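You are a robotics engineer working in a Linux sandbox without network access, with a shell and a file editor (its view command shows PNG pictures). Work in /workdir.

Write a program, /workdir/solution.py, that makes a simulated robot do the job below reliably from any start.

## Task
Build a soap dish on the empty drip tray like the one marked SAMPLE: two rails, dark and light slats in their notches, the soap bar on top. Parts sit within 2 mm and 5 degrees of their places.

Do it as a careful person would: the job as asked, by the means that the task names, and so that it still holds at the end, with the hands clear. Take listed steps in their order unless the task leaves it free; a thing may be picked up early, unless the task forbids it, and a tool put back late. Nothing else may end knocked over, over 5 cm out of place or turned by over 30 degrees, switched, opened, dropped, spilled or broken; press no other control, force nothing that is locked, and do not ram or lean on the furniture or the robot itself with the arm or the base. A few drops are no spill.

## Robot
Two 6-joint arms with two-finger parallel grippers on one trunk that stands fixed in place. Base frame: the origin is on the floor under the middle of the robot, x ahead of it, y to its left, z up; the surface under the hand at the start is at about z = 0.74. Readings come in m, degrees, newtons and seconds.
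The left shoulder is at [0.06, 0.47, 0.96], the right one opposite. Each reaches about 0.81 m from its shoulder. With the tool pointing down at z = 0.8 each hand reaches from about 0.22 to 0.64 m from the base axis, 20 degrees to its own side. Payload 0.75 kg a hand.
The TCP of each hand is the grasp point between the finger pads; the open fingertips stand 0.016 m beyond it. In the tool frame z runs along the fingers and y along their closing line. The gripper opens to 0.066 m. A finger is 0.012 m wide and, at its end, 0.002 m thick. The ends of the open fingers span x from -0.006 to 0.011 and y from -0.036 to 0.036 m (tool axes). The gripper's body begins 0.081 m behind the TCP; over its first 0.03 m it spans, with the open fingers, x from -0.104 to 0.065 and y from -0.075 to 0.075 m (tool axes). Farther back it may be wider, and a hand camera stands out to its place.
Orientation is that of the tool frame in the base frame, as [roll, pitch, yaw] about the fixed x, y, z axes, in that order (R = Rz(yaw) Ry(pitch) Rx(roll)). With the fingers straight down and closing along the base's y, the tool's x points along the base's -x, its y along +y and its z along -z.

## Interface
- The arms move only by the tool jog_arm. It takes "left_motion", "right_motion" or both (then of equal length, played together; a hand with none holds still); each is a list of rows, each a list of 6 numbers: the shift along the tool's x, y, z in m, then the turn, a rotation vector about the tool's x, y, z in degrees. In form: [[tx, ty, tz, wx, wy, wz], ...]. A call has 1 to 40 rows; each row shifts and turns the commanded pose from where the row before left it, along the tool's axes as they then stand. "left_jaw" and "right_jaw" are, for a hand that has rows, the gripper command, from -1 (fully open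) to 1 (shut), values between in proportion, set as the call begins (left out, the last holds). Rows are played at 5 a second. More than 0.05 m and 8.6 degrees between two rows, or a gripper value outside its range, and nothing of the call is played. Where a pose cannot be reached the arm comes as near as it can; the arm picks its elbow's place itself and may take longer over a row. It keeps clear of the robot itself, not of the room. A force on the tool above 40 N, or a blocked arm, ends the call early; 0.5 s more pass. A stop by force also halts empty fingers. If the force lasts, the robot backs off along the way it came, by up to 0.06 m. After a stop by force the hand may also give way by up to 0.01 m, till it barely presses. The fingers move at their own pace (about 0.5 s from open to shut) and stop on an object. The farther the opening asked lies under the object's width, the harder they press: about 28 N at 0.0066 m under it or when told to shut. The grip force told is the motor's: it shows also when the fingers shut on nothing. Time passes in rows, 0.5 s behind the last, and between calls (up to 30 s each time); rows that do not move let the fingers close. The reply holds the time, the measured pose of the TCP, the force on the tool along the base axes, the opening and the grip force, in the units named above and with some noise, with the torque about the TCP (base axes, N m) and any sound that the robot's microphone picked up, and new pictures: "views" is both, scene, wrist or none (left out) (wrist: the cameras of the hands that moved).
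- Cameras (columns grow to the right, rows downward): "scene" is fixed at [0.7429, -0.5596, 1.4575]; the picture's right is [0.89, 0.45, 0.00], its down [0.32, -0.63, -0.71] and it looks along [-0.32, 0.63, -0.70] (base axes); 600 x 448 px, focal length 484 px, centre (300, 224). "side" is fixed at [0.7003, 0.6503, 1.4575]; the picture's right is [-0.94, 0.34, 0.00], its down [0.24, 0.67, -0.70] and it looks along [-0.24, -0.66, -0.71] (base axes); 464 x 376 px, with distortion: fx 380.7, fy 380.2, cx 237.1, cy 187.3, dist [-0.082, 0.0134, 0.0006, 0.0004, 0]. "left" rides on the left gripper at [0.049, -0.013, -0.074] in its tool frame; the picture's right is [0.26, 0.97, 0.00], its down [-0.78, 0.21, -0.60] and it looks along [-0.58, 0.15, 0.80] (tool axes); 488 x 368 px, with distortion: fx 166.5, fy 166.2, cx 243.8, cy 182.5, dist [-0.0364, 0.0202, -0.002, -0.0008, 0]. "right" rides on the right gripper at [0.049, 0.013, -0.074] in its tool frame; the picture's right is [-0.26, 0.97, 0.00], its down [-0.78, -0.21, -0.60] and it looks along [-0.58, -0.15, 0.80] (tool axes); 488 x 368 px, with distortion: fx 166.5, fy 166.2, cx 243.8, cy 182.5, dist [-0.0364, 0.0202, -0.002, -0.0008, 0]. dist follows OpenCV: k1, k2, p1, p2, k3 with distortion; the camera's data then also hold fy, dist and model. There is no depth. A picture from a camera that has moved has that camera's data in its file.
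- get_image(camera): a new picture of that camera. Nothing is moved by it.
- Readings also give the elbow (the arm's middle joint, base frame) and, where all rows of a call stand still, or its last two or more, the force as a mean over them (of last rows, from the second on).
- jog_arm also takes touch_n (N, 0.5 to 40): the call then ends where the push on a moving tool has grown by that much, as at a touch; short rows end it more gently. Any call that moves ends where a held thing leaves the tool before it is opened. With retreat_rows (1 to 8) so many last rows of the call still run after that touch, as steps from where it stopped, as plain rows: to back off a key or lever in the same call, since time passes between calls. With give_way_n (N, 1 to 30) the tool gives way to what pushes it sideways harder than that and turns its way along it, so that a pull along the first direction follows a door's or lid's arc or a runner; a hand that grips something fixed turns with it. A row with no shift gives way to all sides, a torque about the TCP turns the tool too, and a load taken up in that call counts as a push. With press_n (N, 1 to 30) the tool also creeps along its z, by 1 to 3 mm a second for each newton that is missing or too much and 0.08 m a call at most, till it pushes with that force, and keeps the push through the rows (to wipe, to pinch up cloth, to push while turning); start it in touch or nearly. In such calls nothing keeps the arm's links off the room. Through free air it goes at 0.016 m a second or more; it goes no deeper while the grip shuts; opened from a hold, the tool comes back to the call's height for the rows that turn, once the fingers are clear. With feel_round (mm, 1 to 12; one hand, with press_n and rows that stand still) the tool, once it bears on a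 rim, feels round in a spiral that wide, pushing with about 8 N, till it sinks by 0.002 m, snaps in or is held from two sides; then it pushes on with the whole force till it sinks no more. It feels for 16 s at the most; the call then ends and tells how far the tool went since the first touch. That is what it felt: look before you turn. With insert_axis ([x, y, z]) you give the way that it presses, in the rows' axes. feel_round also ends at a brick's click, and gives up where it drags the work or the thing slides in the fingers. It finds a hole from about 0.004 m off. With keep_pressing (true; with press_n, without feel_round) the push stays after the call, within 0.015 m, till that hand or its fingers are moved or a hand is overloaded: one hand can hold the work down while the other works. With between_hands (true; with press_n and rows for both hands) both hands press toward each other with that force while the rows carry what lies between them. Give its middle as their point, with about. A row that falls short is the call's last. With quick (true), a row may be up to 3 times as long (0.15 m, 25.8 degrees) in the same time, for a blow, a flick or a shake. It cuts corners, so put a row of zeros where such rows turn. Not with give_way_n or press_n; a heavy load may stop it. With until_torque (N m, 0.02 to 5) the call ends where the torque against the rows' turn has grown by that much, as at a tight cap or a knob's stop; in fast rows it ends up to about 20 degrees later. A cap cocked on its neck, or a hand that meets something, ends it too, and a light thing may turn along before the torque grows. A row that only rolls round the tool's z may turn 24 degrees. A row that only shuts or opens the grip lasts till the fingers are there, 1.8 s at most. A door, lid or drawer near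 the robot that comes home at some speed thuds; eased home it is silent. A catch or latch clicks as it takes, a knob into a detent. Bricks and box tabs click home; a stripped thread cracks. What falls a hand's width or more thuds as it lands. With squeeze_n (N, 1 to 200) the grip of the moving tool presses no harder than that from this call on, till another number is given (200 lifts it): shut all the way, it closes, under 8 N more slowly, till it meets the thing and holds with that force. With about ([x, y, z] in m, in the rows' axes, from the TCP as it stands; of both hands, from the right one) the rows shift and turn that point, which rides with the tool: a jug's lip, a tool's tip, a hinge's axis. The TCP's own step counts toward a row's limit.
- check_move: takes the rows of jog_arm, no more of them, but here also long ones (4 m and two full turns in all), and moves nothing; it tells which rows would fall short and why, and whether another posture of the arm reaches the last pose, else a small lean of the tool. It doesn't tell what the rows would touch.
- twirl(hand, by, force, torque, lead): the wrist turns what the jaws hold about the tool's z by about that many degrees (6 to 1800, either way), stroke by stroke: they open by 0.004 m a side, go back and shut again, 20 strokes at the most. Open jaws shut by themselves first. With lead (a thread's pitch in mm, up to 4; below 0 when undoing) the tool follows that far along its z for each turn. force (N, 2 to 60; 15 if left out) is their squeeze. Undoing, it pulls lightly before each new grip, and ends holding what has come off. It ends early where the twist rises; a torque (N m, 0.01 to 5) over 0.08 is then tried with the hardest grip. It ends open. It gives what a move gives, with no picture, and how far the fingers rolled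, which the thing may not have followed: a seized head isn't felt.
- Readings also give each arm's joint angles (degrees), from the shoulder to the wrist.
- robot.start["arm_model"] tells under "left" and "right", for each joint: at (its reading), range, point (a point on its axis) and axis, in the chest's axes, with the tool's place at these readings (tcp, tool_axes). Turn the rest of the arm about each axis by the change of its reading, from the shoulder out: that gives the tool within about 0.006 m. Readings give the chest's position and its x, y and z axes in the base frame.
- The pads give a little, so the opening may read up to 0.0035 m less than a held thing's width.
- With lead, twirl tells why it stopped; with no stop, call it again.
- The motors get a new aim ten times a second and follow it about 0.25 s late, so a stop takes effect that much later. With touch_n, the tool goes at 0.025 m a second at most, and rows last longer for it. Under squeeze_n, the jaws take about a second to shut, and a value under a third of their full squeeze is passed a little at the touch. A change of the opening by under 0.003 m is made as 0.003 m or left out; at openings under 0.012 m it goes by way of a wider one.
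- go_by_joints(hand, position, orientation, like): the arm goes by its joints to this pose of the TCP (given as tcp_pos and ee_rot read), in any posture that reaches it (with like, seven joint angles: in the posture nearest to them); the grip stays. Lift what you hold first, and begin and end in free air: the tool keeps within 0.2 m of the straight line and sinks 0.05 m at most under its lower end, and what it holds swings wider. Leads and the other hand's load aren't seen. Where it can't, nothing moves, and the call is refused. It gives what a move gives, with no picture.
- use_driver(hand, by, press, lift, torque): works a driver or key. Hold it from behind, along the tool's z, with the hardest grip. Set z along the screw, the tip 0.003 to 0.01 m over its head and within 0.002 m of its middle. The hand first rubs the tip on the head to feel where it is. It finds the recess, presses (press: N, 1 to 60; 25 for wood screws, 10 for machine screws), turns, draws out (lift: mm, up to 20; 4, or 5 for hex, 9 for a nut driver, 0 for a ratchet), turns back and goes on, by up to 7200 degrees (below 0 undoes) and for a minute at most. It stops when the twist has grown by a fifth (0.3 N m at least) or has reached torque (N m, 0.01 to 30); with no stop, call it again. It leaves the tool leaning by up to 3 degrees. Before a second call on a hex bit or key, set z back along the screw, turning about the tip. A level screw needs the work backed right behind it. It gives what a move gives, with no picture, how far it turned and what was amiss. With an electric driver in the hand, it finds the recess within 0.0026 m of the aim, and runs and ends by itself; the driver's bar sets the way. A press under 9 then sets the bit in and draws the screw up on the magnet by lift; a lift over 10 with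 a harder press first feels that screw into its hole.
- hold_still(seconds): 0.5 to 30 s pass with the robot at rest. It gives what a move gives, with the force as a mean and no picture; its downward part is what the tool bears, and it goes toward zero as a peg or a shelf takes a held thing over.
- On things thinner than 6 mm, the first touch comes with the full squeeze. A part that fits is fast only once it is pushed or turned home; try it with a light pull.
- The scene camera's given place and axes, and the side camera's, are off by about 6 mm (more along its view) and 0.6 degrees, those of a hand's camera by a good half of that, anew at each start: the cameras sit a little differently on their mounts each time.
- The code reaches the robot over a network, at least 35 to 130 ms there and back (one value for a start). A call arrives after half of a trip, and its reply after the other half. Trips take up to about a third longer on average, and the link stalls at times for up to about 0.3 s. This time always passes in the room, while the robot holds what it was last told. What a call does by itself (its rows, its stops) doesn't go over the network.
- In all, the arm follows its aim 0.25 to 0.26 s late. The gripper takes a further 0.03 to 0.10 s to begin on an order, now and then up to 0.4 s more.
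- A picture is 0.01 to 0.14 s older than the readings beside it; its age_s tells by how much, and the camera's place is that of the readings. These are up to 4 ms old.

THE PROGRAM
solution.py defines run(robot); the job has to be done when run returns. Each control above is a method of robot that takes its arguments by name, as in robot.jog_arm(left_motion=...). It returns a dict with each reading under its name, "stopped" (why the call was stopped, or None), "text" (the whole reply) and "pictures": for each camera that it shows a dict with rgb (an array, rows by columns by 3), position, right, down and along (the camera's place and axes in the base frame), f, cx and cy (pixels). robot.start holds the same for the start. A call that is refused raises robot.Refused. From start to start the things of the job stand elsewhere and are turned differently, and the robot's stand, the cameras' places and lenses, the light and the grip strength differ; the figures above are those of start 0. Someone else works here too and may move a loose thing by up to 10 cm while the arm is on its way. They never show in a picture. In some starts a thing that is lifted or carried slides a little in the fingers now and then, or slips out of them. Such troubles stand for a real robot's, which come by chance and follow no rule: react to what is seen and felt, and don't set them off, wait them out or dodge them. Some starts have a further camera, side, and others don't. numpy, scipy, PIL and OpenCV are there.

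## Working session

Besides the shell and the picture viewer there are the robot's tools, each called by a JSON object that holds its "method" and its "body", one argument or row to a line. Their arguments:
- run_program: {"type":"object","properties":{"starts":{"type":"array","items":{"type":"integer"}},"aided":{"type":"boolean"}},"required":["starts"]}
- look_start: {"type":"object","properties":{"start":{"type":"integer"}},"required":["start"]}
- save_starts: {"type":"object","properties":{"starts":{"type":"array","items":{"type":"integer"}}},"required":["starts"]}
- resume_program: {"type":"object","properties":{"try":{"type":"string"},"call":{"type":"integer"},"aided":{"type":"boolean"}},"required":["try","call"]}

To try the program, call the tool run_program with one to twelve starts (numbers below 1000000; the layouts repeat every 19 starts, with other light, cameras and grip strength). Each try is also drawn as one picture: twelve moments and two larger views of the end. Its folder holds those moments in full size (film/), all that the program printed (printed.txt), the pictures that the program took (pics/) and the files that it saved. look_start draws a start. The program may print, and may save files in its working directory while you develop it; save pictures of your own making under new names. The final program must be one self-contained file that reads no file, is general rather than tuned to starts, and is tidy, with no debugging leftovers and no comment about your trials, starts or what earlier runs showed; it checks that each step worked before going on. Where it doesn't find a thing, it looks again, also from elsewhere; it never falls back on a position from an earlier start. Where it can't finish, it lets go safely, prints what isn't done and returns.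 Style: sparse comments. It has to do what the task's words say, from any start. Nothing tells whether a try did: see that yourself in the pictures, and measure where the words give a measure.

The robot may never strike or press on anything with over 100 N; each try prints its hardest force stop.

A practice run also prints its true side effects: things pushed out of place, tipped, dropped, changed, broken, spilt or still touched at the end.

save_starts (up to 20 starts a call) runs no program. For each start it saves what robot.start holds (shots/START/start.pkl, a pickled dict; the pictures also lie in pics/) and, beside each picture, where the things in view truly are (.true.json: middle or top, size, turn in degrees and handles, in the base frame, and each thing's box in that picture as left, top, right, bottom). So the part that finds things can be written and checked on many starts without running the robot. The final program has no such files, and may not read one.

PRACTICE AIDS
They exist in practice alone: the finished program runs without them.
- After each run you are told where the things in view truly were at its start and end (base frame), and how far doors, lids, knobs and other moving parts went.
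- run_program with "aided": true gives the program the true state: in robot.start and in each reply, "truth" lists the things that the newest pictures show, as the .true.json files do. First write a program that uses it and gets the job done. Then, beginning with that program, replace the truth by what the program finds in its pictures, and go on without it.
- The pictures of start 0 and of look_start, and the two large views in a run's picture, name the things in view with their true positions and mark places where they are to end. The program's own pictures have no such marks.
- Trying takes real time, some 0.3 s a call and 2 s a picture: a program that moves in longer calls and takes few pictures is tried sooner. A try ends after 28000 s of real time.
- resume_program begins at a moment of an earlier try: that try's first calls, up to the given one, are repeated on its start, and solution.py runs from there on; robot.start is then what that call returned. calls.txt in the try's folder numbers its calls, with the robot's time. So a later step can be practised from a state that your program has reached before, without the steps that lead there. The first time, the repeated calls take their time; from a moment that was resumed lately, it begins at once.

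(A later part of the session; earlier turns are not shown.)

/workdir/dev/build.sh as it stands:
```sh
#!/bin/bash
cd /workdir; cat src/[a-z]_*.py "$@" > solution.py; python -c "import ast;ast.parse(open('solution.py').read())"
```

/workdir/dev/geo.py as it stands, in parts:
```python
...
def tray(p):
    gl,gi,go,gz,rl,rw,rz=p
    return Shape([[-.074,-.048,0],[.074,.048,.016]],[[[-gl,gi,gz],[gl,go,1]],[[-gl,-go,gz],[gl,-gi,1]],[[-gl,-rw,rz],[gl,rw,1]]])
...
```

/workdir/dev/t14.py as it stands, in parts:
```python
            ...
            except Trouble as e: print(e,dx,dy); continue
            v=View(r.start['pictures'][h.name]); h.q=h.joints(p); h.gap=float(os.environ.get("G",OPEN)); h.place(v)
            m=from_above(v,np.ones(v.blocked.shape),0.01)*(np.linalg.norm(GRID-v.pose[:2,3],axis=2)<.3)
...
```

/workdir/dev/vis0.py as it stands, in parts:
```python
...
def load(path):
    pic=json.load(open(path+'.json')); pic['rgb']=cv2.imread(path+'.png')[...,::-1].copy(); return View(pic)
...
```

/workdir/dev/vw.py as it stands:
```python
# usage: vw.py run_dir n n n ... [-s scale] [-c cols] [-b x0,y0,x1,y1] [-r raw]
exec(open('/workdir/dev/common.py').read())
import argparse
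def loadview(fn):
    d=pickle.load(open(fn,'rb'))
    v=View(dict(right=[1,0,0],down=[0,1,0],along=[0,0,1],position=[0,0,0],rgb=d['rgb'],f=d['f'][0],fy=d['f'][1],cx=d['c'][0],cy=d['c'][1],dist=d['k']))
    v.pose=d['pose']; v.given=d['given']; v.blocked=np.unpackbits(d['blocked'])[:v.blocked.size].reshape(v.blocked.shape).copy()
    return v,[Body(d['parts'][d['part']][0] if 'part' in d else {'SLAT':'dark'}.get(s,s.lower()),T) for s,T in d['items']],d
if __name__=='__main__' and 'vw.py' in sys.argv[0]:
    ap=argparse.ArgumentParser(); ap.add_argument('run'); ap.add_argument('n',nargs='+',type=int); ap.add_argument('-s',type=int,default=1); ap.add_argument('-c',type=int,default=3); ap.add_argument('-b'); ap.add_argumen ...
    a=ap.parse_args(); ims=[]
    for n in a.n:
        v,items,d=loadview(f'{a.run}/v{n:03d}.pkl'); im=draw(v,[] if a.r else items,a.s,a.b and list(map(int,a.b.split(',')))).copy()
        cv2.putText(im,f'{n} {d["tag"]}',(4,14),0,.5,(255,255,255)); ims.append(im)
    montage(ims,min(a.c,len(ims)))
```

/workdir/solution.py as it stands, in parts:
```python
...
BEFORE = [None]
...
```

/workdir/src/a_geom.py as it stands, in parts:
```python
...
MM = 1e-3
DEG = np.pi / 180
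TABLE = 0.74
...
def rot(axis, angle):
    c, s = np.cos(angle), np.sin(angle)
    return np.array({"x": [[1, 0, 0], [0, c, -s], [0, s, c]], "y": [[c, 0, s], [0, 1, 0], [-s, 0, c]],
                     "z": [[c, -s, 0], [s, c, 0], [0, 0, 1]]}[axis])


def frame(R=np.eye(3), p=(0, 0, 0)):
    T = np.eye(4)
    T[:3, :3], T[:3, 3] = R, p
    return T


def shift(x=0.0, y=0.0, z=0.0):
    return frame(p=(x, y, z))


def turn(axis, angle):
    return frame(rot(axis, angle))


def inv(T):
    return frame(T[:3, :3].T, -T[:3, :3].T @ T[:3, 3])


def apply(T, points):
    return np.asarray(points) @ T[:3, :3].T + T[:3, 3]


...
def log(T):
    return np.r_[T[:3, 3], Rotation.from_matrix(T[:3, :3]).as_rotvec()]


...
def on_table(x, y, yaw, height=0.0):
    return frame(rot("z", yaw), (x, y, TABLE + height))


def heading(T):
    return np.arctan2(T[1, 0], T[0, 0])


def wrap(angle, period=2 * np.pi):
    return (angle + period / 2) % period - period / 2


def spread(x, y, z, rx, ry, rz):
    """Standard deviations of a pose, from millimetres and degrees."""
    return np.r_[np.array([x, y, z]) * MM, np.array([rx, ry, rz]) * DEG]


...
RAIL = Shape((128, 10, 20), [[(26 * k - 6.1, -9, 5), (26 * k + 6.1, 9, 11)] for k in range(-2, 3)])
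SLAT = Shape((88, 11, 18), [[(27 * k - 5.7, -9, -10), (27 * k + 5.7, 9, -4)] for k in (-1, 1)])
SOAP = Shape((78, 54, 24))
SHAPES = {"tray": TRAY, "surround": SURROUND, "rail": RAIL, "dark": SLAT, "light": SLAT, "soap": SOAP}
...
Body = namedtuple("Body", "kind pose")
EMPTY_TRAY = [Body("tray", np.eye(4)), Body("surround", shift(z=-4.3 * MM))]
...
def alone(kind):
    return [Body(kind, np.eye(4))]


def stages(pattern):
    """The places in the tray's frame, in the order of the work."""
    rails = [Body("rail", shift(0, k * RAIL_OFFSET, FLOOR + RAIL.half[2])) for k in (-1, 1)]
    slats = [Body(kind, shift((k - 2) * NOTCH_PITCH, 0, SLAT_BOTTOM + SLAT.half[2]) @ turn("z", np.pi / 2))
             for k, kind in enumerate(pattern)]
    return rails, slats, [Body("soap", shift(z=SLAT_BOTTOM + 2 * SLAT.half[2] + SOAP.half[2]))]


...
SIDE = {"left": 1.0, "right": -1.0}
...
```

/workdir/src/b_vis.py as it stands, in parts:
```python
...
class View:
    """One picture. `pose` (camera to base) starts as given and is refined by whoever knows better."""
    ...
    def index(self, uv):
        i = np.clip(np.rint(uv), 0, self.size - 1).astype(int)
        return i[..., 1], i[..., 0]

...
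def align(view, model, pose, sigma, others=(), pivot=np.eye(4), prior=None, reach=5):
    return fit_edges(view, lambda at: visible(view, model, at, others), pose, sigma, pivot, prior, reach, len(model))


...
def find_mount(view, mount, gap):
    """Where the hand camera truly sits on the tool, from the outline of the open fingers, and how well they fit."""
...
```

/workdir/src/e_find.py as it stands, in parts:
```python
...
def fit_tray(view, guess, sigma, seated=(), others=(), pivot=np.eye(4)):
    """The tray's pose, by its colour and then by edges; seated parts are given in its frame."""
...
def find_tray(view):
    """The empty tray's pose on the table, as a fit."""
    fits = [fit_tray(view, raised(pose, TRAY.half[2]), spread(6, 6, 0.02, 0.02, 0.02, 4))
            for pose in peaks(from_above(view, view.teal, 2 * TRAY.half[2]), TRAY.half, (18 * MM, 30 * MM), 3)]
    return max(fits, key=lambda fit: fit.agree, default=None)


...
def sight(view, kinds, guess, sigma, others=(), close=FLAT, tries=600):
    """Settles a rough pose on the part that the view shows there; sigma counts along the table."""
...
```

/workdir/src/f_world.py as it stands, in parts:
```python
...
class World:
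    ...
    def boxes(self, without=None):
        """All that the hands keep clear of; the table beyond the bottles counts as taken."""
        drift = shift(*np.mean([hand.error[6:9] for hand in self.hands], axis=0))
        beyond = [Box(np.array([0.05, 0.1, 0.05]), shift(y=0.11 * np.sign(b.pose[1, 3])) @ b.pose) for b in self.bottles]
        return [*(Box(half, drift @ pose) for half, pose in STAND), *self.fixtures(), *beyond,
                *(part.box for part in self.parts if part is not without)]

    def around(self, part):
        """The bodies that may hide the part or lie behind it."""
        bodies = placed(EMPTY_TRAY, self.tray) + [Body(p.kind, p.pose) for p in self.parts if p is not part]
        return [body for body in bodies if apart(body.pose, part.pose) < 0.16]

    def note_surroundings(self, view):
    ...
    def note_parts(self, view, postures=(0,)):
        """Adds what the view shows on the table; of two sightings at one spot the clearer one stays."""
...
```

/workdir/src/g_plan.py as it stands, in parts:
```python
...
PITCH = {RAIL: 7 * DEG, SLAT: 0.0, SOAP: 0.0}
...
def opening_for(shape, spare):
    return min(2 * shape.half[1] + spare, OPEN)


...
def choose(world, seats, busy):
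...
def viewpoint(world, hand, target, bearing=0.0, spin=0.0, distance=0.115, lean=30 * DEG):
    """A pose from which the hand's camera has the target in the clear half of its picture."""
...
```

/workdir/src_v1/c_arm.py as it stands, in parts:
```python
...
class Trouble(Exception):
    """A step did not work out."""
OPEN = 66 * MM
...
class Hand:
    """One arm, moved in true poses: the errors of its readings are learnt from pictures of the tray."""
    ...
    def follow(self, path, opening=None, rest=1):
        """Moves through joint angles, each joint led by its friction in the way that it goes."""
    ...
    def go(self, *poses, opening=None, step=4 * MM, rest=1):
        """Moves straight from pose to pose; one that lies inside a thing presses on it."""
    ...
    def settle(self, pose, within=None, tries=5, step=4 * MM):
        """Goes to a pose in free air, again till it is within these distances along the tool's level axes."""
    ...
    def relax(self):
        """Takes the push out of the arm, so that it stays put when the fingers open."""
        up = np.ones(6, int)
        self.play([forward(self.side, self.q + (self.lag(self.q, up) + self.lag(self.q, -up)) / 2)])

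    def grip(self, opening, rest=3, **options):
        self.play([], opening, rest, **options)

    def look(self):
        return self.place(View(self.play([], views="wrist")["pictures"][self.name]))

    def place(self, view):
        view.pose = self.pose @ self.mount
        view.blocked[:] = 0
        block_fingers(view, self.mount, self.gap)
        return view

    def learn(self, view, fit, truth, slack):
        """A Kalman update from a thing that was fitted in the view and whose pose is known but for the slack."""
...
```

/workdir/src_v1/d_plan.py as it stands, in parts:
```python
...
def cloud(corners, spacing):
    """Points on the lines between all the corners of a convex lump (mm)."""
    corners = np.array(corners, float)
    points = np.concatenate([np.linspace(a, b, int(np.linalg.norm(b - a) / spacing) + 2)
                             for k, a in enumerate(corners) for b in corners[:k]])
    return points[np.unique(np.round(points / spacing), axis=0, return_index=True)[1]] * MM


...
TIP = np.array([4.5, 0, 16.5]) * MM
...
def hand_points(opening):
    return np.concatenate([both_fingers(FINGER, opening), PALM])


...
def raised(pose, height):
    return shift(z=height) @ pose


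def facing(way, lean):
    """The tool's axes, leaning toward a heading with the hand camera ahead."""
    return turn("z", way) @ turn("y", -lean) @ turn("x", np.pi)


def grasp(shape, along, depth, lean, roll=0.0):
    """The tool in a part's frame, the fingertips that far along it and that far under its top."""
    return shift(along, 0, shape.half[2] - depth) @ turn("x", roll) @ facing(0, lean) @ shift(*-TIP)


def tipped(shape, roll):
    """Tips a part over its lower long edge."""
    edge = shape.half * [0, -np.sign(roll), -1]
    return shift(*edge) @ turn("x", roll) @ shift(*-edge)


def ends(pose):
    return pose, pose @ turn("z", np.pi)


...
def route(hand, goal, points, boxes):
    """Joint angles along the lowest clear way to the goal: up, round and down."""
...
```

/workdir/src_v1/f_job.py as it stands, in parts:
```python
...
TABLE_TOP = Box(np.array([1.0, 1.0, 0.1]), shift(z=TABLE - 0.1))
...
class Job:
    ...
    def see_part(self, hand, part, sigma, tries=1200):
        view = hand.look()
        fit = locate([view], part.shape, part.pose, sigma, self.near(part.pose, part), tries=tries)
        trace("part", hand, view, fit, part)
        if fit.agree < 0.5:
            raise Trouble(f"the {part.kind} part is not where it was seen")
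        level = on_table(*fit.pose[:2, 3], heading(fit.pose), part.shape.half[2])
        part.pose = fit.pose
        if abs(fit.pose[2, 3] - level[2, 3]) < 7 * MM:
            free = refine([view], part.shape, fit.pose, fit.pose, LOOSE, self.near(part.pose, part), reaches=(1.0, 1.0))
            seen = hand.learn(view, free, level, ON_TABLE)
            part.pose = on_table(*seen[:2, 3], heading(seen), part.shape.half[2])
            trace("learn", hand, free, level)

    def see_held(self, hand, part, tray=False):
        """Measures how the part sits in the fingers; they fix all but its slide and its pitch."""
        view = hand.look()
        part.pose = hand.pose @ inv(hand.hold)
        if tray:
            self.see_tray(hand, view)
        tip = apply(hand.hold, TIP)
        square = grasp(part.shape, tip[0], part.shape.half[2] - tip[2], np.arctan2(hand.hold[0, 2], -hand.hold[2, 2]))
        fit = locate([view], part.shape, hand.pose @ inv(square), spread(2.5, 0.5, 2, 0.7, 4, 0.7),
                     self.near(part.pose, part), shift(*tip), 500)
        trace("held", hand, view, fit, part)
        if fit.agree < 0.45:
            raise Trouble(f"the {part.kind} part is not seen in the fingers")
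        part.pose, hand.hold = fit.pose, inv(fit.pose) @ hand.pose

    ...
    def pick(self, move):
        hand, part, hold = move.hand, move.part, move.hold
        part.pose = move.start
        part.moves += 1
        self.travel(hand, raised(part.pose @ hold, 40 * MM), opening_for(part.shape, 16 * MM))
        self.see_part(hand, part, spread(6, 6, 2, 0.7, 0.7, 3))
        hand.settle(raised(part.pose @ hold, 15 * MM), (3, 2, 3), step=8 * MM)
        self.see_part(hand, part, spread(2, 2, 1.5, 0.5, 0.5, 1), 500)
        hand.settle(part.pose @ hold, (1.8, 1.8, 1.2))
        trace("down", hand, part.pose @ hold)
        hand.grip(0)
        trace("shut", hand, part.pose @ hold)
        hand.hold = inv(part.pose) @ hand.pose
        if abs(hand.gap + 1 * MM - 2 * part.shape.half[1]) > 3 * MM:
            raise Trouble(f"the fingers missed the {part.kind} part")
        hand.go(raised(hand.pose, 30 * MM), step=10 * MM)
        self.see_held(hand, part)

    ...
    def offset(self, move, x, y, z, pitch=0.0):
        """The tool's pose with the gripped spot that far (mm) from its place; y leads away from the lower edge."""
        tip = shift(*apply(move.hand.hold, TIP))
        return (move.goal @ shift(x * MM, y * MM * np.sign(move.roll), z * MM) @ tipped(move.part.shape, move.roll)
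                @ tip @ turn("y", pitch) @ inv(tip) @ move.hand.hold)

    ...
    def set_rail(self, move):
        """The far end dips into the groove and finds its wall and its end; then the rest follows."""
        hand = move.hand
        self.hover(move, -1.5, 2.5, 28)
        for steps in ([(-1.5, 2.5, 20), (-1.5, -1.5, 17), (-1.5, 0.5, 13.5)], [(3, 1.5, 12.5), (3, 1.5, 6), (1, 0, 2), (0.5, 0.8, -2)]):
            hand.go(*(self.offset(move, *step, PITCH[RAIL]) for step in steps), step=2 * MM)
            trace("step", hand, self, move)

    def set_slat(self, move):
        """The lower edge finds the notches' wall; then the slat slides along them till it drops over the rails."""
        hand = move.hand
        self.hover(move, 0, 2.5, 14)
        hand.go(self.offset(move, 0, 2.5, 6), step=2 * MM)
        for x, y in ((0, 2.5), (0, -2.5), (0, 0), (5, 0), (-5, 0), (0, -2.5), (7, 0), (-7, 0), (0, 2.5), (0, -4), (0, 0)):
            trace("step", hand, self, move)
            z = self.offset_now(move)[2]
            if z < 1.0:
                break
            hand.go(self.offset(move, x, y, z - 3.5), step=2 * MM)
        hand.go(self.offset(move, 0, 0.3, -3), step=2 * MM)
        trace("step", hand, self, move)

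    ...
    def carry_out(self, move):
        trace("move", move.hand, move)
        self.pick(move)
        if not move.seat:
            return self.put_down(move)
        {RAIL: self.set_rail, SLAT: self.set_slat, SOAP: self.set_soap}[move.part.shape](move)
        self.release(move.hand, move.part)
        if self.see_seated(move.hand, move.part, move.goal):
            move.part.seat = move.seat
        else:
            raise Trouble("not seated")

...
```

View /workdir/dev/z.png

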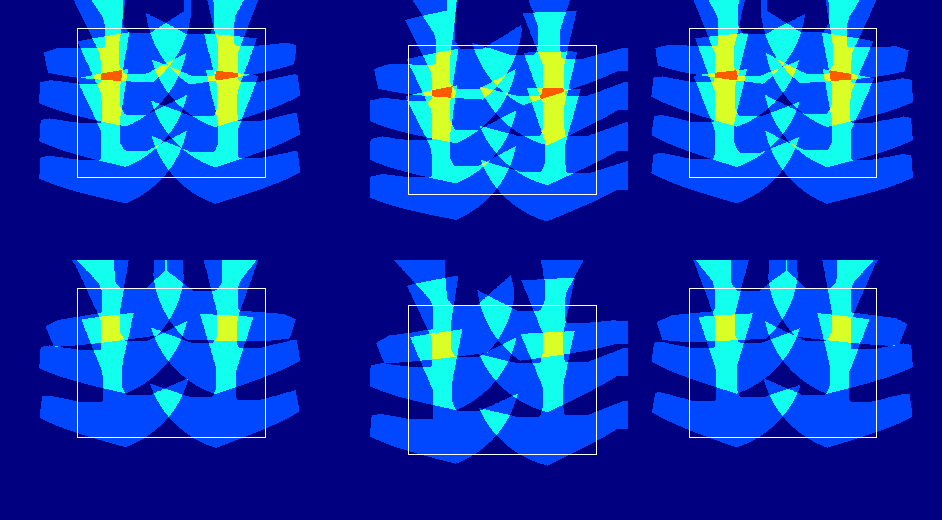

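```bash
cd /workdir && cat > src/h_job.py <<'EOF'


# ---------------------------------------------------------------- the job

LOOSE = spread(5, 5, 5, 4, 4, 4)
ON_TABLE = spread(1e3, 1e3, 0.5, 0.5, 0.3, 1e3)
IN_FINGERS = spread(2.5, 0.5, 2, 0.7, 4, 0.7)
# Spots to look at, from the tray: ahead, toward the hand's side, and the bearing to look from.
SWEEP = [(0.09, 0.16, 15), (-0.02, 0.16, 20), (-0.13, 0.16, 20), (-0.24, 0.14, 25)]


class Job:
    def __init__(self, robot):
        self.robot = robot
        self.hands = [Hand(robot, name) for name in SIDE]
        self.world = World(self.hands)
        self.busy = None

    # ------------------------------------------------------------ moving

    def travel(self, hand, goal, opening=None, load=None):
        if self.busy not in (None, hand):
            self.park(self.busy)
        self.busy = hand
        points = hand_points(max(hand.gap, opening or 0))
        if load:
            points = np.concatenate([points, apply(inv(hand.hold), cloud(load.shape.corners / MM, 12))])
        hand.follow(route(hand, goal, points, [TABLE_TOP, *self.world.boxes(load)]), opening, rest=2)

    def park(self, hand):
        self.travel(hand, shift(0.29, 0.4 * hand.side, 0.98) @ facing(np.pi, 0))
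        self.busy = None

    def look_at(self, hand, target, *how):
        self.travel(hand, viewpoint(self.world, hand, target, *how), OPEN)
        return hand.look()

    # ------------------------------------------------------------ looking

    def survey(self):
        world = self.world
        views = [View(picture) for name, picture in self.robot.start["pictures"].items() if name not in SIDE]
        fits = [find_tray(view) for view in views]
        found = [(fit.pose, view) for fit, view in zip(fits, views) if fit and fit.agree > 0.6]
        if not found:
            raise Trouble("the empty tray is not in sight")
        world.tray = found[0][0]
        for pose, view in found:
            view.pose = world.tray @ inv(min(ends(pose), key=lambda end: abs(wrap(heading(end) - heading(world.tray))))) @ view.pose
            world.note_surroundings(view)
        trace("world")
        self.park(self.hands[1])
        for hand in self.hands:
            self.calibrate(hand)
            self.sweep(hand)

    def sweep(self, hand):
        for ahead, aside, bearing in SWEEP:
            spot = np.r_[self.world.tray[:2, 3] + [ahead, aside * hand.side], TABLE]
            view = self.look_at(hand, spot, bearing * DEG, 0, 0.19, 44 * DEG)
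            trace("sweep", hand, view)
            self.world.note_surroundings(view)
            self.world.note_parts(view)
        trace("world")

    def see_tray(self, hand, view, rough=None):
        """Corrects the arm's readings by the tray and what sits on it."""
        world = self.world
        others = [Body(part.kind, part.pose) for part in world.loose]
        if rough is None:
            fit = align(view, EMPTY_TRAY + world.seated, world.tray, spread(2, 2, 2, 0.7, 0.7, 0.7), others)
        else:
            fit = fit_tray(view, world.tray, rough, world.seated, others, inv(world.tray) @ view.pose)
        trace("see", hand, view)
        if fit.agree > 0.6:
            hand.learn(view, fit, world.tray, spread(0.2, 0.2, 0.2, 0.12, 0.12, 0.12))
        trace("tray", hand, view, fit)
        return fit.agree > 0.6

    def calibrate(self, hand):
        for k, (bearing, spin) in enumerate(((-15, 0), (-45, 35), (40, -15))):
            view = self.look_at(hand, self.world.tray[:3, 3], bearing * DEG, spin * DEG)
            if k == 0:
                view.blocked[:] = 0
                hand.mount, agree = find_mount(view, hand.mount, hand.gap)
                trace("mount", hand, agree, hand.gap, hand.mount[:3, 3] / MM)
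                hand.place(view)
            self.see_tray(hand, view, spread(12, 12, 6, 3.5, 3.5, 3.5) if k == 0 else spread(6, 6, 4, 2, 2, 2))

    def see_part(self, hand, part, sigma):
        view, others = hand.look(), self.world.around(part)
        seen = sight(view, KINDS[part.shape], part.pose, sigma, others, spread(2, 1.5, 1.5, 0.7, 0.7, 1.5), 1000)
        trace("part", hand, view, seen, part)
        if seen.merit < BELIEVED or seen.kind != part.kind:
            self.world.parts.remove(part)
            self.world.note_parts(view)
            raise Trouble(f"the {part.kind} part is not where it was seen")
        fit = align(view, alone(part.kind), seen.pose, LOOSE, others, reach=2)
        pose = hand.learn(view, fit, on_table(*fit.pose[:2, 3], heading(fit.pose), part.shape.half[2]), ON_TABLE)
        part.pose = on_table(*pose[:2, 3], heading(pose), part.shape.half[2])

    def see_held(self, hand, part, tray=False):
        """Measures how the part sits in the fingers; they fix all but its slide and its pitch."""
        view = hand.look()
        part.pose = hand.pose @ inv(hand.hold)
        if tray:
            self.see_tray(hand, view)
        tip = apply(hand.hold, TIP)
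        guess = hand.pose @ inv(grasp(part.shape, tip[0], part.shape.half[2] - tip[2], np.arctan2(hand.hold[0, 2], -hand.hold[2, 2])))
        fit = align(view, alone(part.kind), guess, IN_FINGERS, self.world.around(part), shift(*tip), reach=8)
        trace("held", hand, view, fit, part)
        if fit.agree < 0.45:
            raise Trouble(f"the {part.kind} part is not seen in the fingers")
        part.pose, hand.hold = fit.pose, inv(fit.pose) @ hand.pose

    # ------------------------------------------------------------ handling

    def pick(self, move):
        hand, part, hold = move.hand, move.part, move.hold
        part.pose = move.start
        part.moves += 1
        self.travel(hand, raised(part.pose @ hold, 40 * MM), opening_for(part.shape, 16 * MM))
        self.see_part(hand, part, spread(8, 5, 2, 0.7, 0.7, 4))
        hand.settle(raised(part.pose @ hold, 15 * MM), (3, 2, 3), step=8 * MM)
        self.see_part(hand, part, spread(2, 2, 1.5, 0.5, 0.5, 1))
        hand.settle(part.pose @ hold, (1.8, 1.8, 1.2))
        trace("down", hand, part.pose @ hold)
        hand.grip(0)
        trace("shut", hand, part.pose @ hold)
        hand.hold = inv(part.pose) @ hand.pose
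        if abs(hand.gap + 1 * MM - 2 * part.shape.half[1]) > 3 * MM:
            raise Trouble(f"the fingers missed the {part.kind} part")
        hand.go(raised(hand.pose, 30 * MM), step=10 * MM)
        self.see_held(hand, part)

    def release(self, hand, part):
        trace("probe", hand, "pressed", part)
        hand.relax()
        trace("probe", hand, "relaxed", part)
        hand.grip(opening_for(part.shape, 12 * MM))
        trace("probe", hand, "opened", part)
        hand.hold = None
        hand.go(raised(hand.pose, 12 * MM), raised(hand.pose, 35 * MM), step=8 * MM)

    def put_down(self, move):
        hand, part = move.hand, move.part
        self.travel(hand, raised(move.goal, 25 * MM) @ hand.hold, load=part)
        self.see_held(hand, part)
        hand.settle(raised(move.goal, 6 * MM) @ hand.hold, (4, 4, 2), step=8 * MM)
        hand.go(raised(move.goal, -2.5 * MM) @ hand.hold)
        part.pose = on_table(*(hand.pose @ inv(hand.hold))[:2, 3], heading(move.goal), part.shape.half[2])
        self.release(hand, part)

    def offset(self, move, x, y, z, pitch=0.0):
        """The tool's pose with the gripped spot that far (mm) from its place; y leads away from the lower edge."""
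        tip = shift(*apply(move.hand.hold, TIP))
        return (move.goal @ shift(x * MM, y * MM * np.sign(move.roll), z * MM) @ tipped(move.part.shape, move.roll)
                @ tip @ turn("y", pitch) @ inv(tip) @ move.hand.hold)

    def offset_now(self, move):
        tip = [apply(inv(move.goal) @ tool, TIP) for tool in (move.hand.pose, self.offset(move, 0, 0, 0))]
        return (tip[0] - tip[1]) / MM * [1, np.sign(move.roll), 1]

    def hover(self, move, x, y, z):
        hand, part, pitch = move.hand, move.part, PITCH[move.part.shape]
        self.travel(hand, self.offset(move, x, y, z + 18, pitch), load=part)
        self.see_held(hand, part, tray=True)
        hand.settle(self.offset(move, x, y, z + 3, pitch), (2.5, 2.5, 2.5), step=6 * MM)
        self.see_held(hand, part, tray=True)
        hand.settle(self.offset(move, x, y, z, pitch), (2, 1.5, 2))

    def set_rail(self, move):
        """The far end dips into the groove and finds its wall and its end; then the rest follows."""
        hand = move.hand
        self.hover(move, -1.5, 2.5, 28)
        for steps in ([(-1.5, 2.5, 20), (-1.5, -1.5, 17), (-1.5, 0.5, 13.5)], [(3, 1.5, 12.5), (3, 1.5, 6), (1, 0, 2), (0.5, 0.8, -2)]):
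            hand.go(*(self.offset(move, *step, PITCH[RAIL]) for step in steps), step=2 * MM)
            trace("step", hand, self, move)

    def set_slat(self, move):
        """The lower edge finds the notches' wall; then the slat slides along them till it drops over the rails."""
        hand = move.hand
        self.hover(move, 0, 2.5, 14)
        hand.go(self.offset(move, 0, 2.5, 6), step=2 * MM)
        for x, y in ((0, 2.5), (0, -2.5), (0, 0), (5, 0), (-5, 0), (0, -2.5), (7, 0), (-7, 0), (0, 2.5), (0, -4), (0, 0)):
            trace("step", hand, self, move)
            z = self.offset_now(move)[2]
            if z < 1.0:
                break
            hand.go(self.offset(move, x, y, z - 3.5), step=2 * MM)
        hand.go(self.offset(move, 0, 0.3, -3), step=2 * MM)
        trace("step", hand, self, move)

    def set_soap(self, move):
        hand = move.hand
        self.hover(move, 0, 0, 5)
        hand.settle(self.offset(move, 0, 0, 1.5), (0.7, 0.7, 1.5), tries=12)
        trace("step", hand, self, move)

    def see_seated(self, hand, part, pose):
        part.pose = pose
        view = self.look_at(hand, (pose[:3, 3] + self.world.tray[:3, 3]) / 2, -40 * DEG, 0, 0.08)
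        self.see_tray(hand, view)
        fit = align(view, alone(part.kind), pose, spread(2, 1.5, 3, 2, 3, 2), self.world.around(part), reach=7)
        trace("held", hand, view, fit, part)
        part.pose = fit.pose
        tips = part.shape.half * [[1, 0, 1], [-1, 0, 1]]
        return fit.agree > 0.6 and abs(apply(inv(pose) @ fit.pose, tips) - tips).max() < 2.5 * MM

    def carry_out(self, move):
        trace("move", move.hand, move)
        self.pick(move)
        if not move.seat:
            return self.put_down(move)
        {RAIL: self.set_rail, SLAT: self.set_slat, SOAP: self.set_soap}[move.part.shape](move)
        self.release(move.hand, move.part)
        if self.see_seated(move.hand, move.part, move.goal):
            move.part.seat = move.seat
        else:
            raise Trouble("not seated")

    def open_seats(self):
        taken = self.world.seated
        for seats in stages(self.world.pattern):
            empty = [seat for seat in seats if not any(np.allclose(seat.pose, other.pose) for other in taken)]
            if empty:
                return empty
        return []

    def build(self):
        while self.open_seats():
            self.carry_out(choose(self.world, self.open_seats(), self.busy))
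            trace("state")
EOF
cat > dev/tr.py <<'EOF'


import pickle, time, sys
np.set_printoptions(precision=1, suppress=True, linewidth=170)
U = np.array([1e3] * 3 + [1 / DEG] * 3)
COUNT = [0]; JOB = []; CALLS = [0]; LAST = [{}]; BEFORE = [None]; NOW = [0.0]; TRUTH = {}; PROBE = [False]
def snap(tag, view, items, **more):
    COUNT[0] += 1; job = JOB[0]; w = job.world
    d = dict(tag=tag, rgb=view.rgb, f=view.f, c=view.c, k=view.k, pose=view.pose, given=view.given, blocked=np.packbits(view.blocked),
             items=[tuple(i) for i in items], truth=LAST[0].get('truth'), call=CALLS[0], tray=w.tray, before=BEFORE[0], sample=w.sample and tuple(w.sample), bottles=[tuple(b) for b in w.bottles],
             parts=[(p.kind, p.pose, p.seat and p.seat.pose) for p in w.parts], hands=[(h.name, h.q, h.pose, h.mount, h.gap, h.hold, h.error, h.force) for h in job.hands], busy=job.busy and job.busy.name, **more)
    pickle.dump(d, open('v%03d.pkl' % COUNT[0], 'wb'))
    return 'v%03d' % COUNT[0]
def watch(robot):
    class R:
        start = robot.start; Refused = robot.Refused
        def __getattr__(self, n):
            f = getattr(robot, n)
            def g(*a, **k):
                CALLS[0] += 1; LAST[0] = f(*a, **k); NOW[0] = LAST[0].get('t', NOW[0])
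                if LAST[0].get('stopped'): print('  STOP', CALLS[0], LAST[0]['stopped'])
                if 'thud' in LAST[0].get('text', ''): print('  SOUND', CALLS[0], [l for l in LAST[0]['text'].split('\n') if 'thud' in l])
                note_truth(LAST[0]); return LAST[0]
            return g
    note_truth(robot.start)
    return R()
def note_truth(r):
    for t in r.get('truth') or []:
        if t['name'] == 'drip tray': TRUTH['tray'] = frame(rot('z', t['yaw'] * DEG), t['centre'])
def kind_name(n):
    return 'rail' if 'rail' in n else 'soap' if 'soap bar' in n else n.split()[0] if 'slat' in n else None
def true_miss(kind, pose):
    T = [t for t in LAST[0].get('truth') or [] if kind_name(t['name']) == kind]
    if not T or 'tray' not in TRUTH: return ''
    tr = min(ends(TRUTH['tray']), key=lambda e: abs(wrap(heading(e) - heading(JOB[0].world.tray))))
    pose = tr @ inv(JOB[0].world.tray) @ pose
    t = min(T, key=lambda t: np.linalg.norm(t['centre'] - pose[:3, 3]))
    return 'TRUE %s %s tilt %s d %s %.1f' % ((np.array(t['centre']) - tr[:3, 3]) * 1000, t.get('yaw'), t.get('tilt'), (pose[:3, 3] - t['centre']) / MM, wrap(heading(pose) - t.get('yaw', 0) * DEG, np.pi) / DEG)
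def trace(tag, hand=None, *a):
    w = JOB[0].world
    if tag == 'tray':
        view, fit = a
        print('  tray', hand.name, 'agree %.2f' % fit.agree, 'inn', log(inv(w.tray) @ fit.pose) * U, 'err', hand.error[:6] / DEG, hand.error[6:9] / MM, round(hand.error[9] / DEG, 2), snap(tag, view, [('tray', w.tray)]))
    elif tag in ('part', 'held'):
        view, fit, part = a
        h = inv(fit.pose) @ hand.pose
        print('  ' + tag, part.kind, 'agree %.2f' % fit.agree if tag == 'held' else '%s merit %.2f %s' % (fit.kind, fit.merit, np.round(FEAT, 2).tolist()), 'change', log(inv(part.pose) @ fit.pose) * U, 'tip', apply(h, TIP) / MM, 'lean %.1f' % (np.arctan2(h[0, 2], -h[2, 2]) / DEG),
              snap(tag, view, [(part.kind, fit.pose)], part=w.parts.index(part)), true_miss(part.kind, fit.pose))
    elif tag == 'see':
        BEFORE[0] = a[0].pose
    elif tag == 'sweep':
        snap(tag, a[0], [])
    elif tag == 'probe':
        if PROBE[0]:
            r = JOB[0].robot.get_image(camera=hand.name); view = hand.place(View(r['pictures'][hand.name])); pose = hand.pose @ inv(hand.hold)
            print('  probe', a[0], apply(inv(w.tray), hand.pose[:3, 3]) / MM, 'F', hand.force, snap(a[0], view, [(a[1].kind, pose)], part=w.parts.index(a[1])), true_miss(a[1].kind, pose))
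    elif tag == 'world':
        print('WORLD t %.0f tray' % NOW[0], w.tray[:2, 3] / MM, '%.1f' % (heading(w.tray) / DEG), 'sample', w.sample and ('%.2f' % w.sample.merit, (w.sample.pose - w.tray)[:2, 3] / MM), [round(float(np.median(t)), 2) if t else None for t in w.tones], 'bottles', [((b.pose - w.tray)[:2, 3] / MM).round().tolist() for b in w.bottles])
        print('   ', ' | '.join('%s%s %.2f %s %d' % (p.kind, '*' if p.seat else '', p.merit, ((p.pose - w.tray)[:2, 3] / MM).round().astype(int), heading(p.pose) / DEG) for p in w.parts))
    elif tag in ('down', 'shut'):
        print('  ' + tag, 'miss', (hand.pose[:3, 3] - a[0][:3, 3]) / MM, 'F', hand.force, 'gap %.1f' % (hand.gap / MM))
    elif tag == 'lag':
        pass
    elif tag == 'step':
        print('  step', a[0].offset_now(a[1]), 'F', hand.force)
    elif tag == 'move':
        m = a[0]; tip = apply(m.hold, TIP)
        print('MOVE call', CALLS[0], 't %.0f' % NOW[0], m.part.kind, (m.start - w.tray)[:2, 3] / MM, hand.name, 'cost %.1f' % m.cost, 'along %.0f' % (tip[0] / MM), 'lean %.0f' % (np.arcsin(m.hold[0, 2]) / DEG), 'pickroll %.0f' % (np.arcsin(m.hold[2, 1]) / DEG),
              'SEAT' if m.seat else 'STAGE', (m.goal - w.tray)[:2, 3] / MM, 'yaw %.0f' % (heading(m.goal) / DEG), 'roll %.1f' % (m.roll / DEG))
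    elif tag == 'state':
        save_state(JOB[0], 'state%03d.pkl' % CALLS[0])
    else:
        print(tag, getattr(hand, 'name', hand), *a)
def plain(v):
    return ('__' + type(v).__name__, tuple(v)) if isinstance(v, (Body, Sighting)) else [plain(x) for x in v] if isinstance(v, list) else v
def rich(v):
    return globals()[v[0][2:]](*v[1]) if isinstance(v, tuple) and isinstance(v[0], str) and v[0][:2] == '__' else [rich(x) for x in v] if isinstance(v, list) else v
def save_state(job, fn):
    f = lambda o, skip: {k: plain(v) for k, v in o.__dict__.items() if k not in skip}
    pickle.dump(dict(job=f(job, ('robot', 'hands', 'world', 'busy')), world=f(job.world, ('hands', 'parts')), calls=CALLS[0], busy=job.busy and job.busy.name, truth=TRUTH,
                     parts=[f(p, ('shape',)) for p in job.world.parts], hands=[f(h, ('robot',)) for h in job.hands]), open(fn, 'wb'))
def load_state(robot, fn):
    d = pickle.load(open(fn, 'rb')); CALLS[0] = d['calls']; TRUTH.update(d['truth'])
    def make(cls, fields, **more):
        o = cls.__new__(cls); o.__dict__.update({k: rich(v) for k, v in fields.items()}, **more); return o
    hands = [make(Hand, h, robot=robot) for h in d['hands']]
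    world = make(World, d['world'], hands=hands, parts=[make(Part, p, shape=SHAPES[p['kind']]) for p in d['parts']])
    JOB.append(make(Job, d['job'], robot=robot, hands=hands, world=world, busy=next((h for h in hands if h.name == d['busy']), None)))
    return JOB[0]
EOF
cat > dev/x6.py <<'EOF'


def run(robot):
    robot = watch(robot)
    job = Job(robot); JOB.append(job)
    job.survey()
    trace('state')
EOF
sed -i "s/\[Body(d\['parts'\].*for s,T in d\['items'\]\]/[Body(*i) for i in d['items']]/" dev/vw.py; grep -n "return v" dev/vw.py
dev/build.sh dev/tr.py dev/x6.py
```

```text
8:    return v,[Body(*i) for i in d['items']],d
```

{"method": "run_program", "body": {
  "starts": [1,2],
  "aided": true
}}

```text
start 1: the program ran to its end; ended at 101 s after 30 calls; force stops 0; side effects: none; picture: runs/017_start1/film.png
truly, at the start (base frame, m): notched rail middle [0.319, 0.049, 0.75], turned 111.0 degrees; notched rail middle [0.595, -0.181, 0.75], turned -172.0 degrees; dark slat middle [0.351, 0.218, 0.749], turned -147.0 degrees; light slat middle [0.443, 0.03, 0.749], turned -122.0 degrees; dark slat middle [0.588, 0.162, 0.749], turned -107.0 degrees; light slat middle [0.459, 0.203, 0.749], turned 128.0 degrees; dark slat middle [0.368, -0.198, 0.749], turned -75.0 degrees; spearmint soap bar middle [0.416, -0.097, 0.752], turned 15.0 degrees; rosemary scent bottle middle [0.448, -0.355, 0.788], turned -87.0 degrees; spearmint scent bottle middle [0.538, -0.335, 0.788], turned -86.0 degrees; drip tray middle [0.588, -0.02, 0.748], turned -90.0 degrees; eucalyptus scent bottle middle [0.633, -0.365, 0.788], turned -96.0 degrees
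truly, at the end (base frame, m): notched rail middle [0.319, 0.049, 0.75], turned 111.0 degrees; notched rail middle [0.595, -0.181, 0.75], turned -172.0 degrees; dark slat middle [0.351, 0.218, 0.749], turned -147.0 degrees; light slat middle [0.443, 0.03, 0.749], turned -122.0 degrees; dark slat middle [0.588, 0.162, 0.749], turned -107.0 degrees; light slat middle [0.459, 0.203, 0.749], turned 128.0 degrees; dark slat middle [0.368, -0.198, 0.749], turned -75.0 degrees; spearmint soap bar middle [0.326, -0.069, 0.752], turned 14.0 degrees; rosemary scent bottle middle [0.448, -0.355, 0.788], turned -87.0 degrees; spearmint scent bottle middle [0.538, -0.335, 0.788], turned -86.0 degrees; drip tray middle [0.588, -0.02, 0.748], turned -90.0 degrees; eucalyptus scent bottle middle [0.633, -0.365, 0.788], turned -96.0 degrees
WORLD t 0 tray [571.8 -14.5] 90.5 sample ('2.51', array([236.7, -47.4])) [-0.55, 0.06, -0.85, 0.01, -0.63] bottles [[-141.0, -333.0], [-51.0, -312.0], [48.0, -336.0]]
    
mount left 1.0 0.0661 [ 49.3 -10.8 -73.3]
  tray left agree 0.96 inn [-11.1 -14.4  -2.2  -3.   -1.   -3.8] err [-0.2 -0.2 -0.1  0.9  1.1  3.8] [-14.4   6.6   1.4] 0.21 v001
  tray left agree 0.85 inn [ 0.4  2.3 -2.1  0.6 -0.4 -0.1] err [-0.5 -0.2 -0.   1.4  0.9  3. ] [-16.8   3.3   1.5] 0.45 v002
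  tray left agree 0.94 inn [-0.2 -2.2  3.2 -1.1  0.5 -0.1] err [-0.6 -0.2  0.1  2.1  1.1  2.3] [-17.5   0.9   2.4] 0.58 v003
WORLD t 50 tray [571.8 -14.5] 90.5 sample ('2.51', array([236.7, -47.4])) [-0.55, 0.06, -0.85, 0.01, -0.63] bottles [[-141.0, -333.0], [-51.0, -312.0], [48.0, -336.0]]
    dark 1.53 [-239  236] 34 | dark 1.67 [  1 183] 73 | light 1.44 [-130  222] 128 | light 1.40 [-144   48] 58 | soap 1.56 [-170  -79] 15 | rail 1.30 [-268   66] 111
mount right 1.0 0.0661 [ 53.   11.3 -77.5]
  tray right agree 0.64 inn [ -6.  -18.5   3.1  -0.3  -5.8  -4.6] err [ 0.5 -0.3 -0.1 -3.8  2.6 -1.9] [-5.4  8.4  2.1] 0.49 v008
  tray right agree 0.78 inn [-1.3  1.8 -6.4  1.6  2.9 -1.3] err [-0.3 -0.2 -0.1 -0.7  2.2 -6.1] [-12.7  12.4   0.9] -0.32 v009
  tray right agree 0.83 inn [-3.5 -7.   4.9 -0.4  0.8 -1.3] err [-0.   0.   0.1  0.1  1.4 -6.6] [-13.1   6.6   0.9] -0.09 v010
WORLD t 101 tray [571.8 -14.5] 90.5 sample ('2.51', array([236.7, -47.4])) [-0.55, 0.06, -0.85, 0.01, -0.63] bottles [[-141.0, -333.0], [-51.0, -312.0], [48.0, -336.0]]
    dark 1.53 [-239  236] 34 | dark 1.67 [  1 183] 73 | light 1.44 [-130  222] 128 | soap 1.56 [-170  -79] 15 | light 1.43 [-143   51] 57 | rail 1.08 [  11 -160] 8 | dark 1.55 [-218 -178] 105 | rail 1.48 [-267   73] 111 | soap 1.44 [-260  -46] 14

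start 2: the program ran to its end; ended at 102 s after 30 calls; force stops 0; side effects: none; picture: runs/017_start2/film.png
truly, at the start (base frame, m): notched rail middle [0.323, -0.141, 0.75], turned -171.0 degrees; notched rail middle [0.412, -0.275, 0.75], turned 36.0 degrees; dark slat middle [0.379, 0.148, 0.749], turned -60.0 degrees; light slat middle [0.732, 0.199, 0.749], turned -61.0 degrees; dark slat middle [0.349, 0.036, 0.749], turned -80.0 degrees; light slat middle [0.651, 0.166, 0.749], turned -115.0 degrees; dark slat middle [0.404, 0.25, 0.749], turned -25.0 degrees; spearmint soap bar middle [0.475, 0.142, 0.752], turned -13.0 degrees; rosemary scent bottle middle [0.448, -0.355, 0.788], turned -87.0 degrees; drip tray middle [0.588, -0.02, 0.748], turned -90.0 degrees; spearmint scent bottle middle [0.538, -0.335, 0.788], turned -86.0 degrees; eucalyptus scent bottle middle [0.633, -0.365, 0.788], turned -96.0 degrees
truly, at the end (base frame, m): notched rail middle [0.323, -0.141, 0.75], turned -171.0 degrees; notched rail middle [0.412, -0.275, 0.75], turned 36.0 degrees; dark slat middle [0.379, 0.148, 0.749], turned -60.0 degrees; light slat middle [0.732, 0.199, 0.749], turned -61.0 degrees; dark slat middle [0.349, 0.036, 0.749], turned -80.0 degrees; light slat middle [0.651, 0.166, 0.749], turned -115.0 degrees; dark slat middle [0.404, 0.25, 0.749], turned -25.0 degrees; spearmint soap bar middle [0.475, 0.142, 0.752], turned -13.0 degrees; rosemary scent bottle middle [0.448, -0.355, 0.788], turned -87.0 degrees; spearmint scent bottle middle [0.538, -0.335, 0.788], turned -86.0 degrees; drip tray middle [0.588, -0.02, 0.748], turned -90.0 degrees; eucalyptus scent bottle middle [0.633, -0.365, 0.788], turned -96.0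 degrees
WORLD t 0 tray [597.  -16.2] 90.0 sample ('2.94', array([228.9,  37.3])) [-0.61, 0.08, -0.78, 0.01, -0.58] bottles [[-139.0, -323.0], [-52.0, -302.0], [44.0, -335.0]]
    
mount left 1.0 0.0659 [ 49.6 -12.9 -77.4]
  tray left agree 0.86 inn [-6.4  7.4  3.3 -2.9 -0.3 -2.1] err [-0.3  0.   0.   1.   1.6  1.8] [10.8  0.2  0.3] 0.29 v001
  tray left agree 0.83 inn [-1.9 -0.4  0.7 -0.1 -0.3  0.2] err [-0.4  0.1  0.   1.1  1.7  1.5] [10.5  1.3 -0.1] 0.34 v002
  tray left agree 0.97 inn [ 0.6  0.3 -4.9 -0.4 -0.4 -0.6] err [-0.3 -0.2 -0.1  1.3  2.   2.1] [12.   2.   1.1] 0.27 v003
WORLD t 50 tray [597.  -16.2] 90.0 sample ('2.94', array([228.9,  37.3])) [-0.61, 0.08, -0.78, 0.01, -0.58] bottles [[-139.0, -323.0], [-52.0, -302.0], [44.0, -335.0]]
    light 1.36 [146 220] 118 | light 1.25 [ 63 186] 64 | soap 1.64 [-115  164] 167 | rail 0.95 [-266 -112] 8 | dark 1.59 [-187  272] 155 | dark 1.66 [-211  169] 119 | dark 1.62 [-241   58] 100
mount right 1.0 0.0659 [ 44.8  17.1 -72.1]
  tray right agree 0.94 inn [-3.9  7.5  0.3  1.7 -1.9 -2.1] err [ 0.1 -0.1 -0.  -2.  -0.1 -1.4] [5.6 7.2 0.3] 0.1 v008
  tray right agree 0.86 inn [-0.6  0.9 -0.6 -0.1  0.1 -0. ] err [ 0.1 -0.1 -0.  -1.9 -0.1 -1.4] [6.4 7.5 0.5] 0.09 v009
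  tray right agree 0.94 inn [ 0.2 -2.1  1.1 -0.4 -0.2 -0.1] err [ 0.1 -0.1  0.  -1.6  0.  -1.7] [5.5 8.  0.8] 0.07 v010
WORLD t 102 tray [597.  -16.2] 90.0 sample ('2.94', array([228.9,  37.3])) [-0.61, 0.08, -0.78, 0.01, -0.58] bottles [[-139.0, -323.0], [-52.0, -302.0], [44.0, -335.0]]
    light 1.36 [146 220] 118 | light 1.25 [ 63 186] 64 | soap 1.64 [-115  164] 167 | dark 1.59 [-187  272] 155 | dark 1.66 [-211  169] 119 | dark 1.62 [-241   58] 100 | rail 1.41 [-265 -119] 8 | rail 1.45 [-176 -253] 36
```

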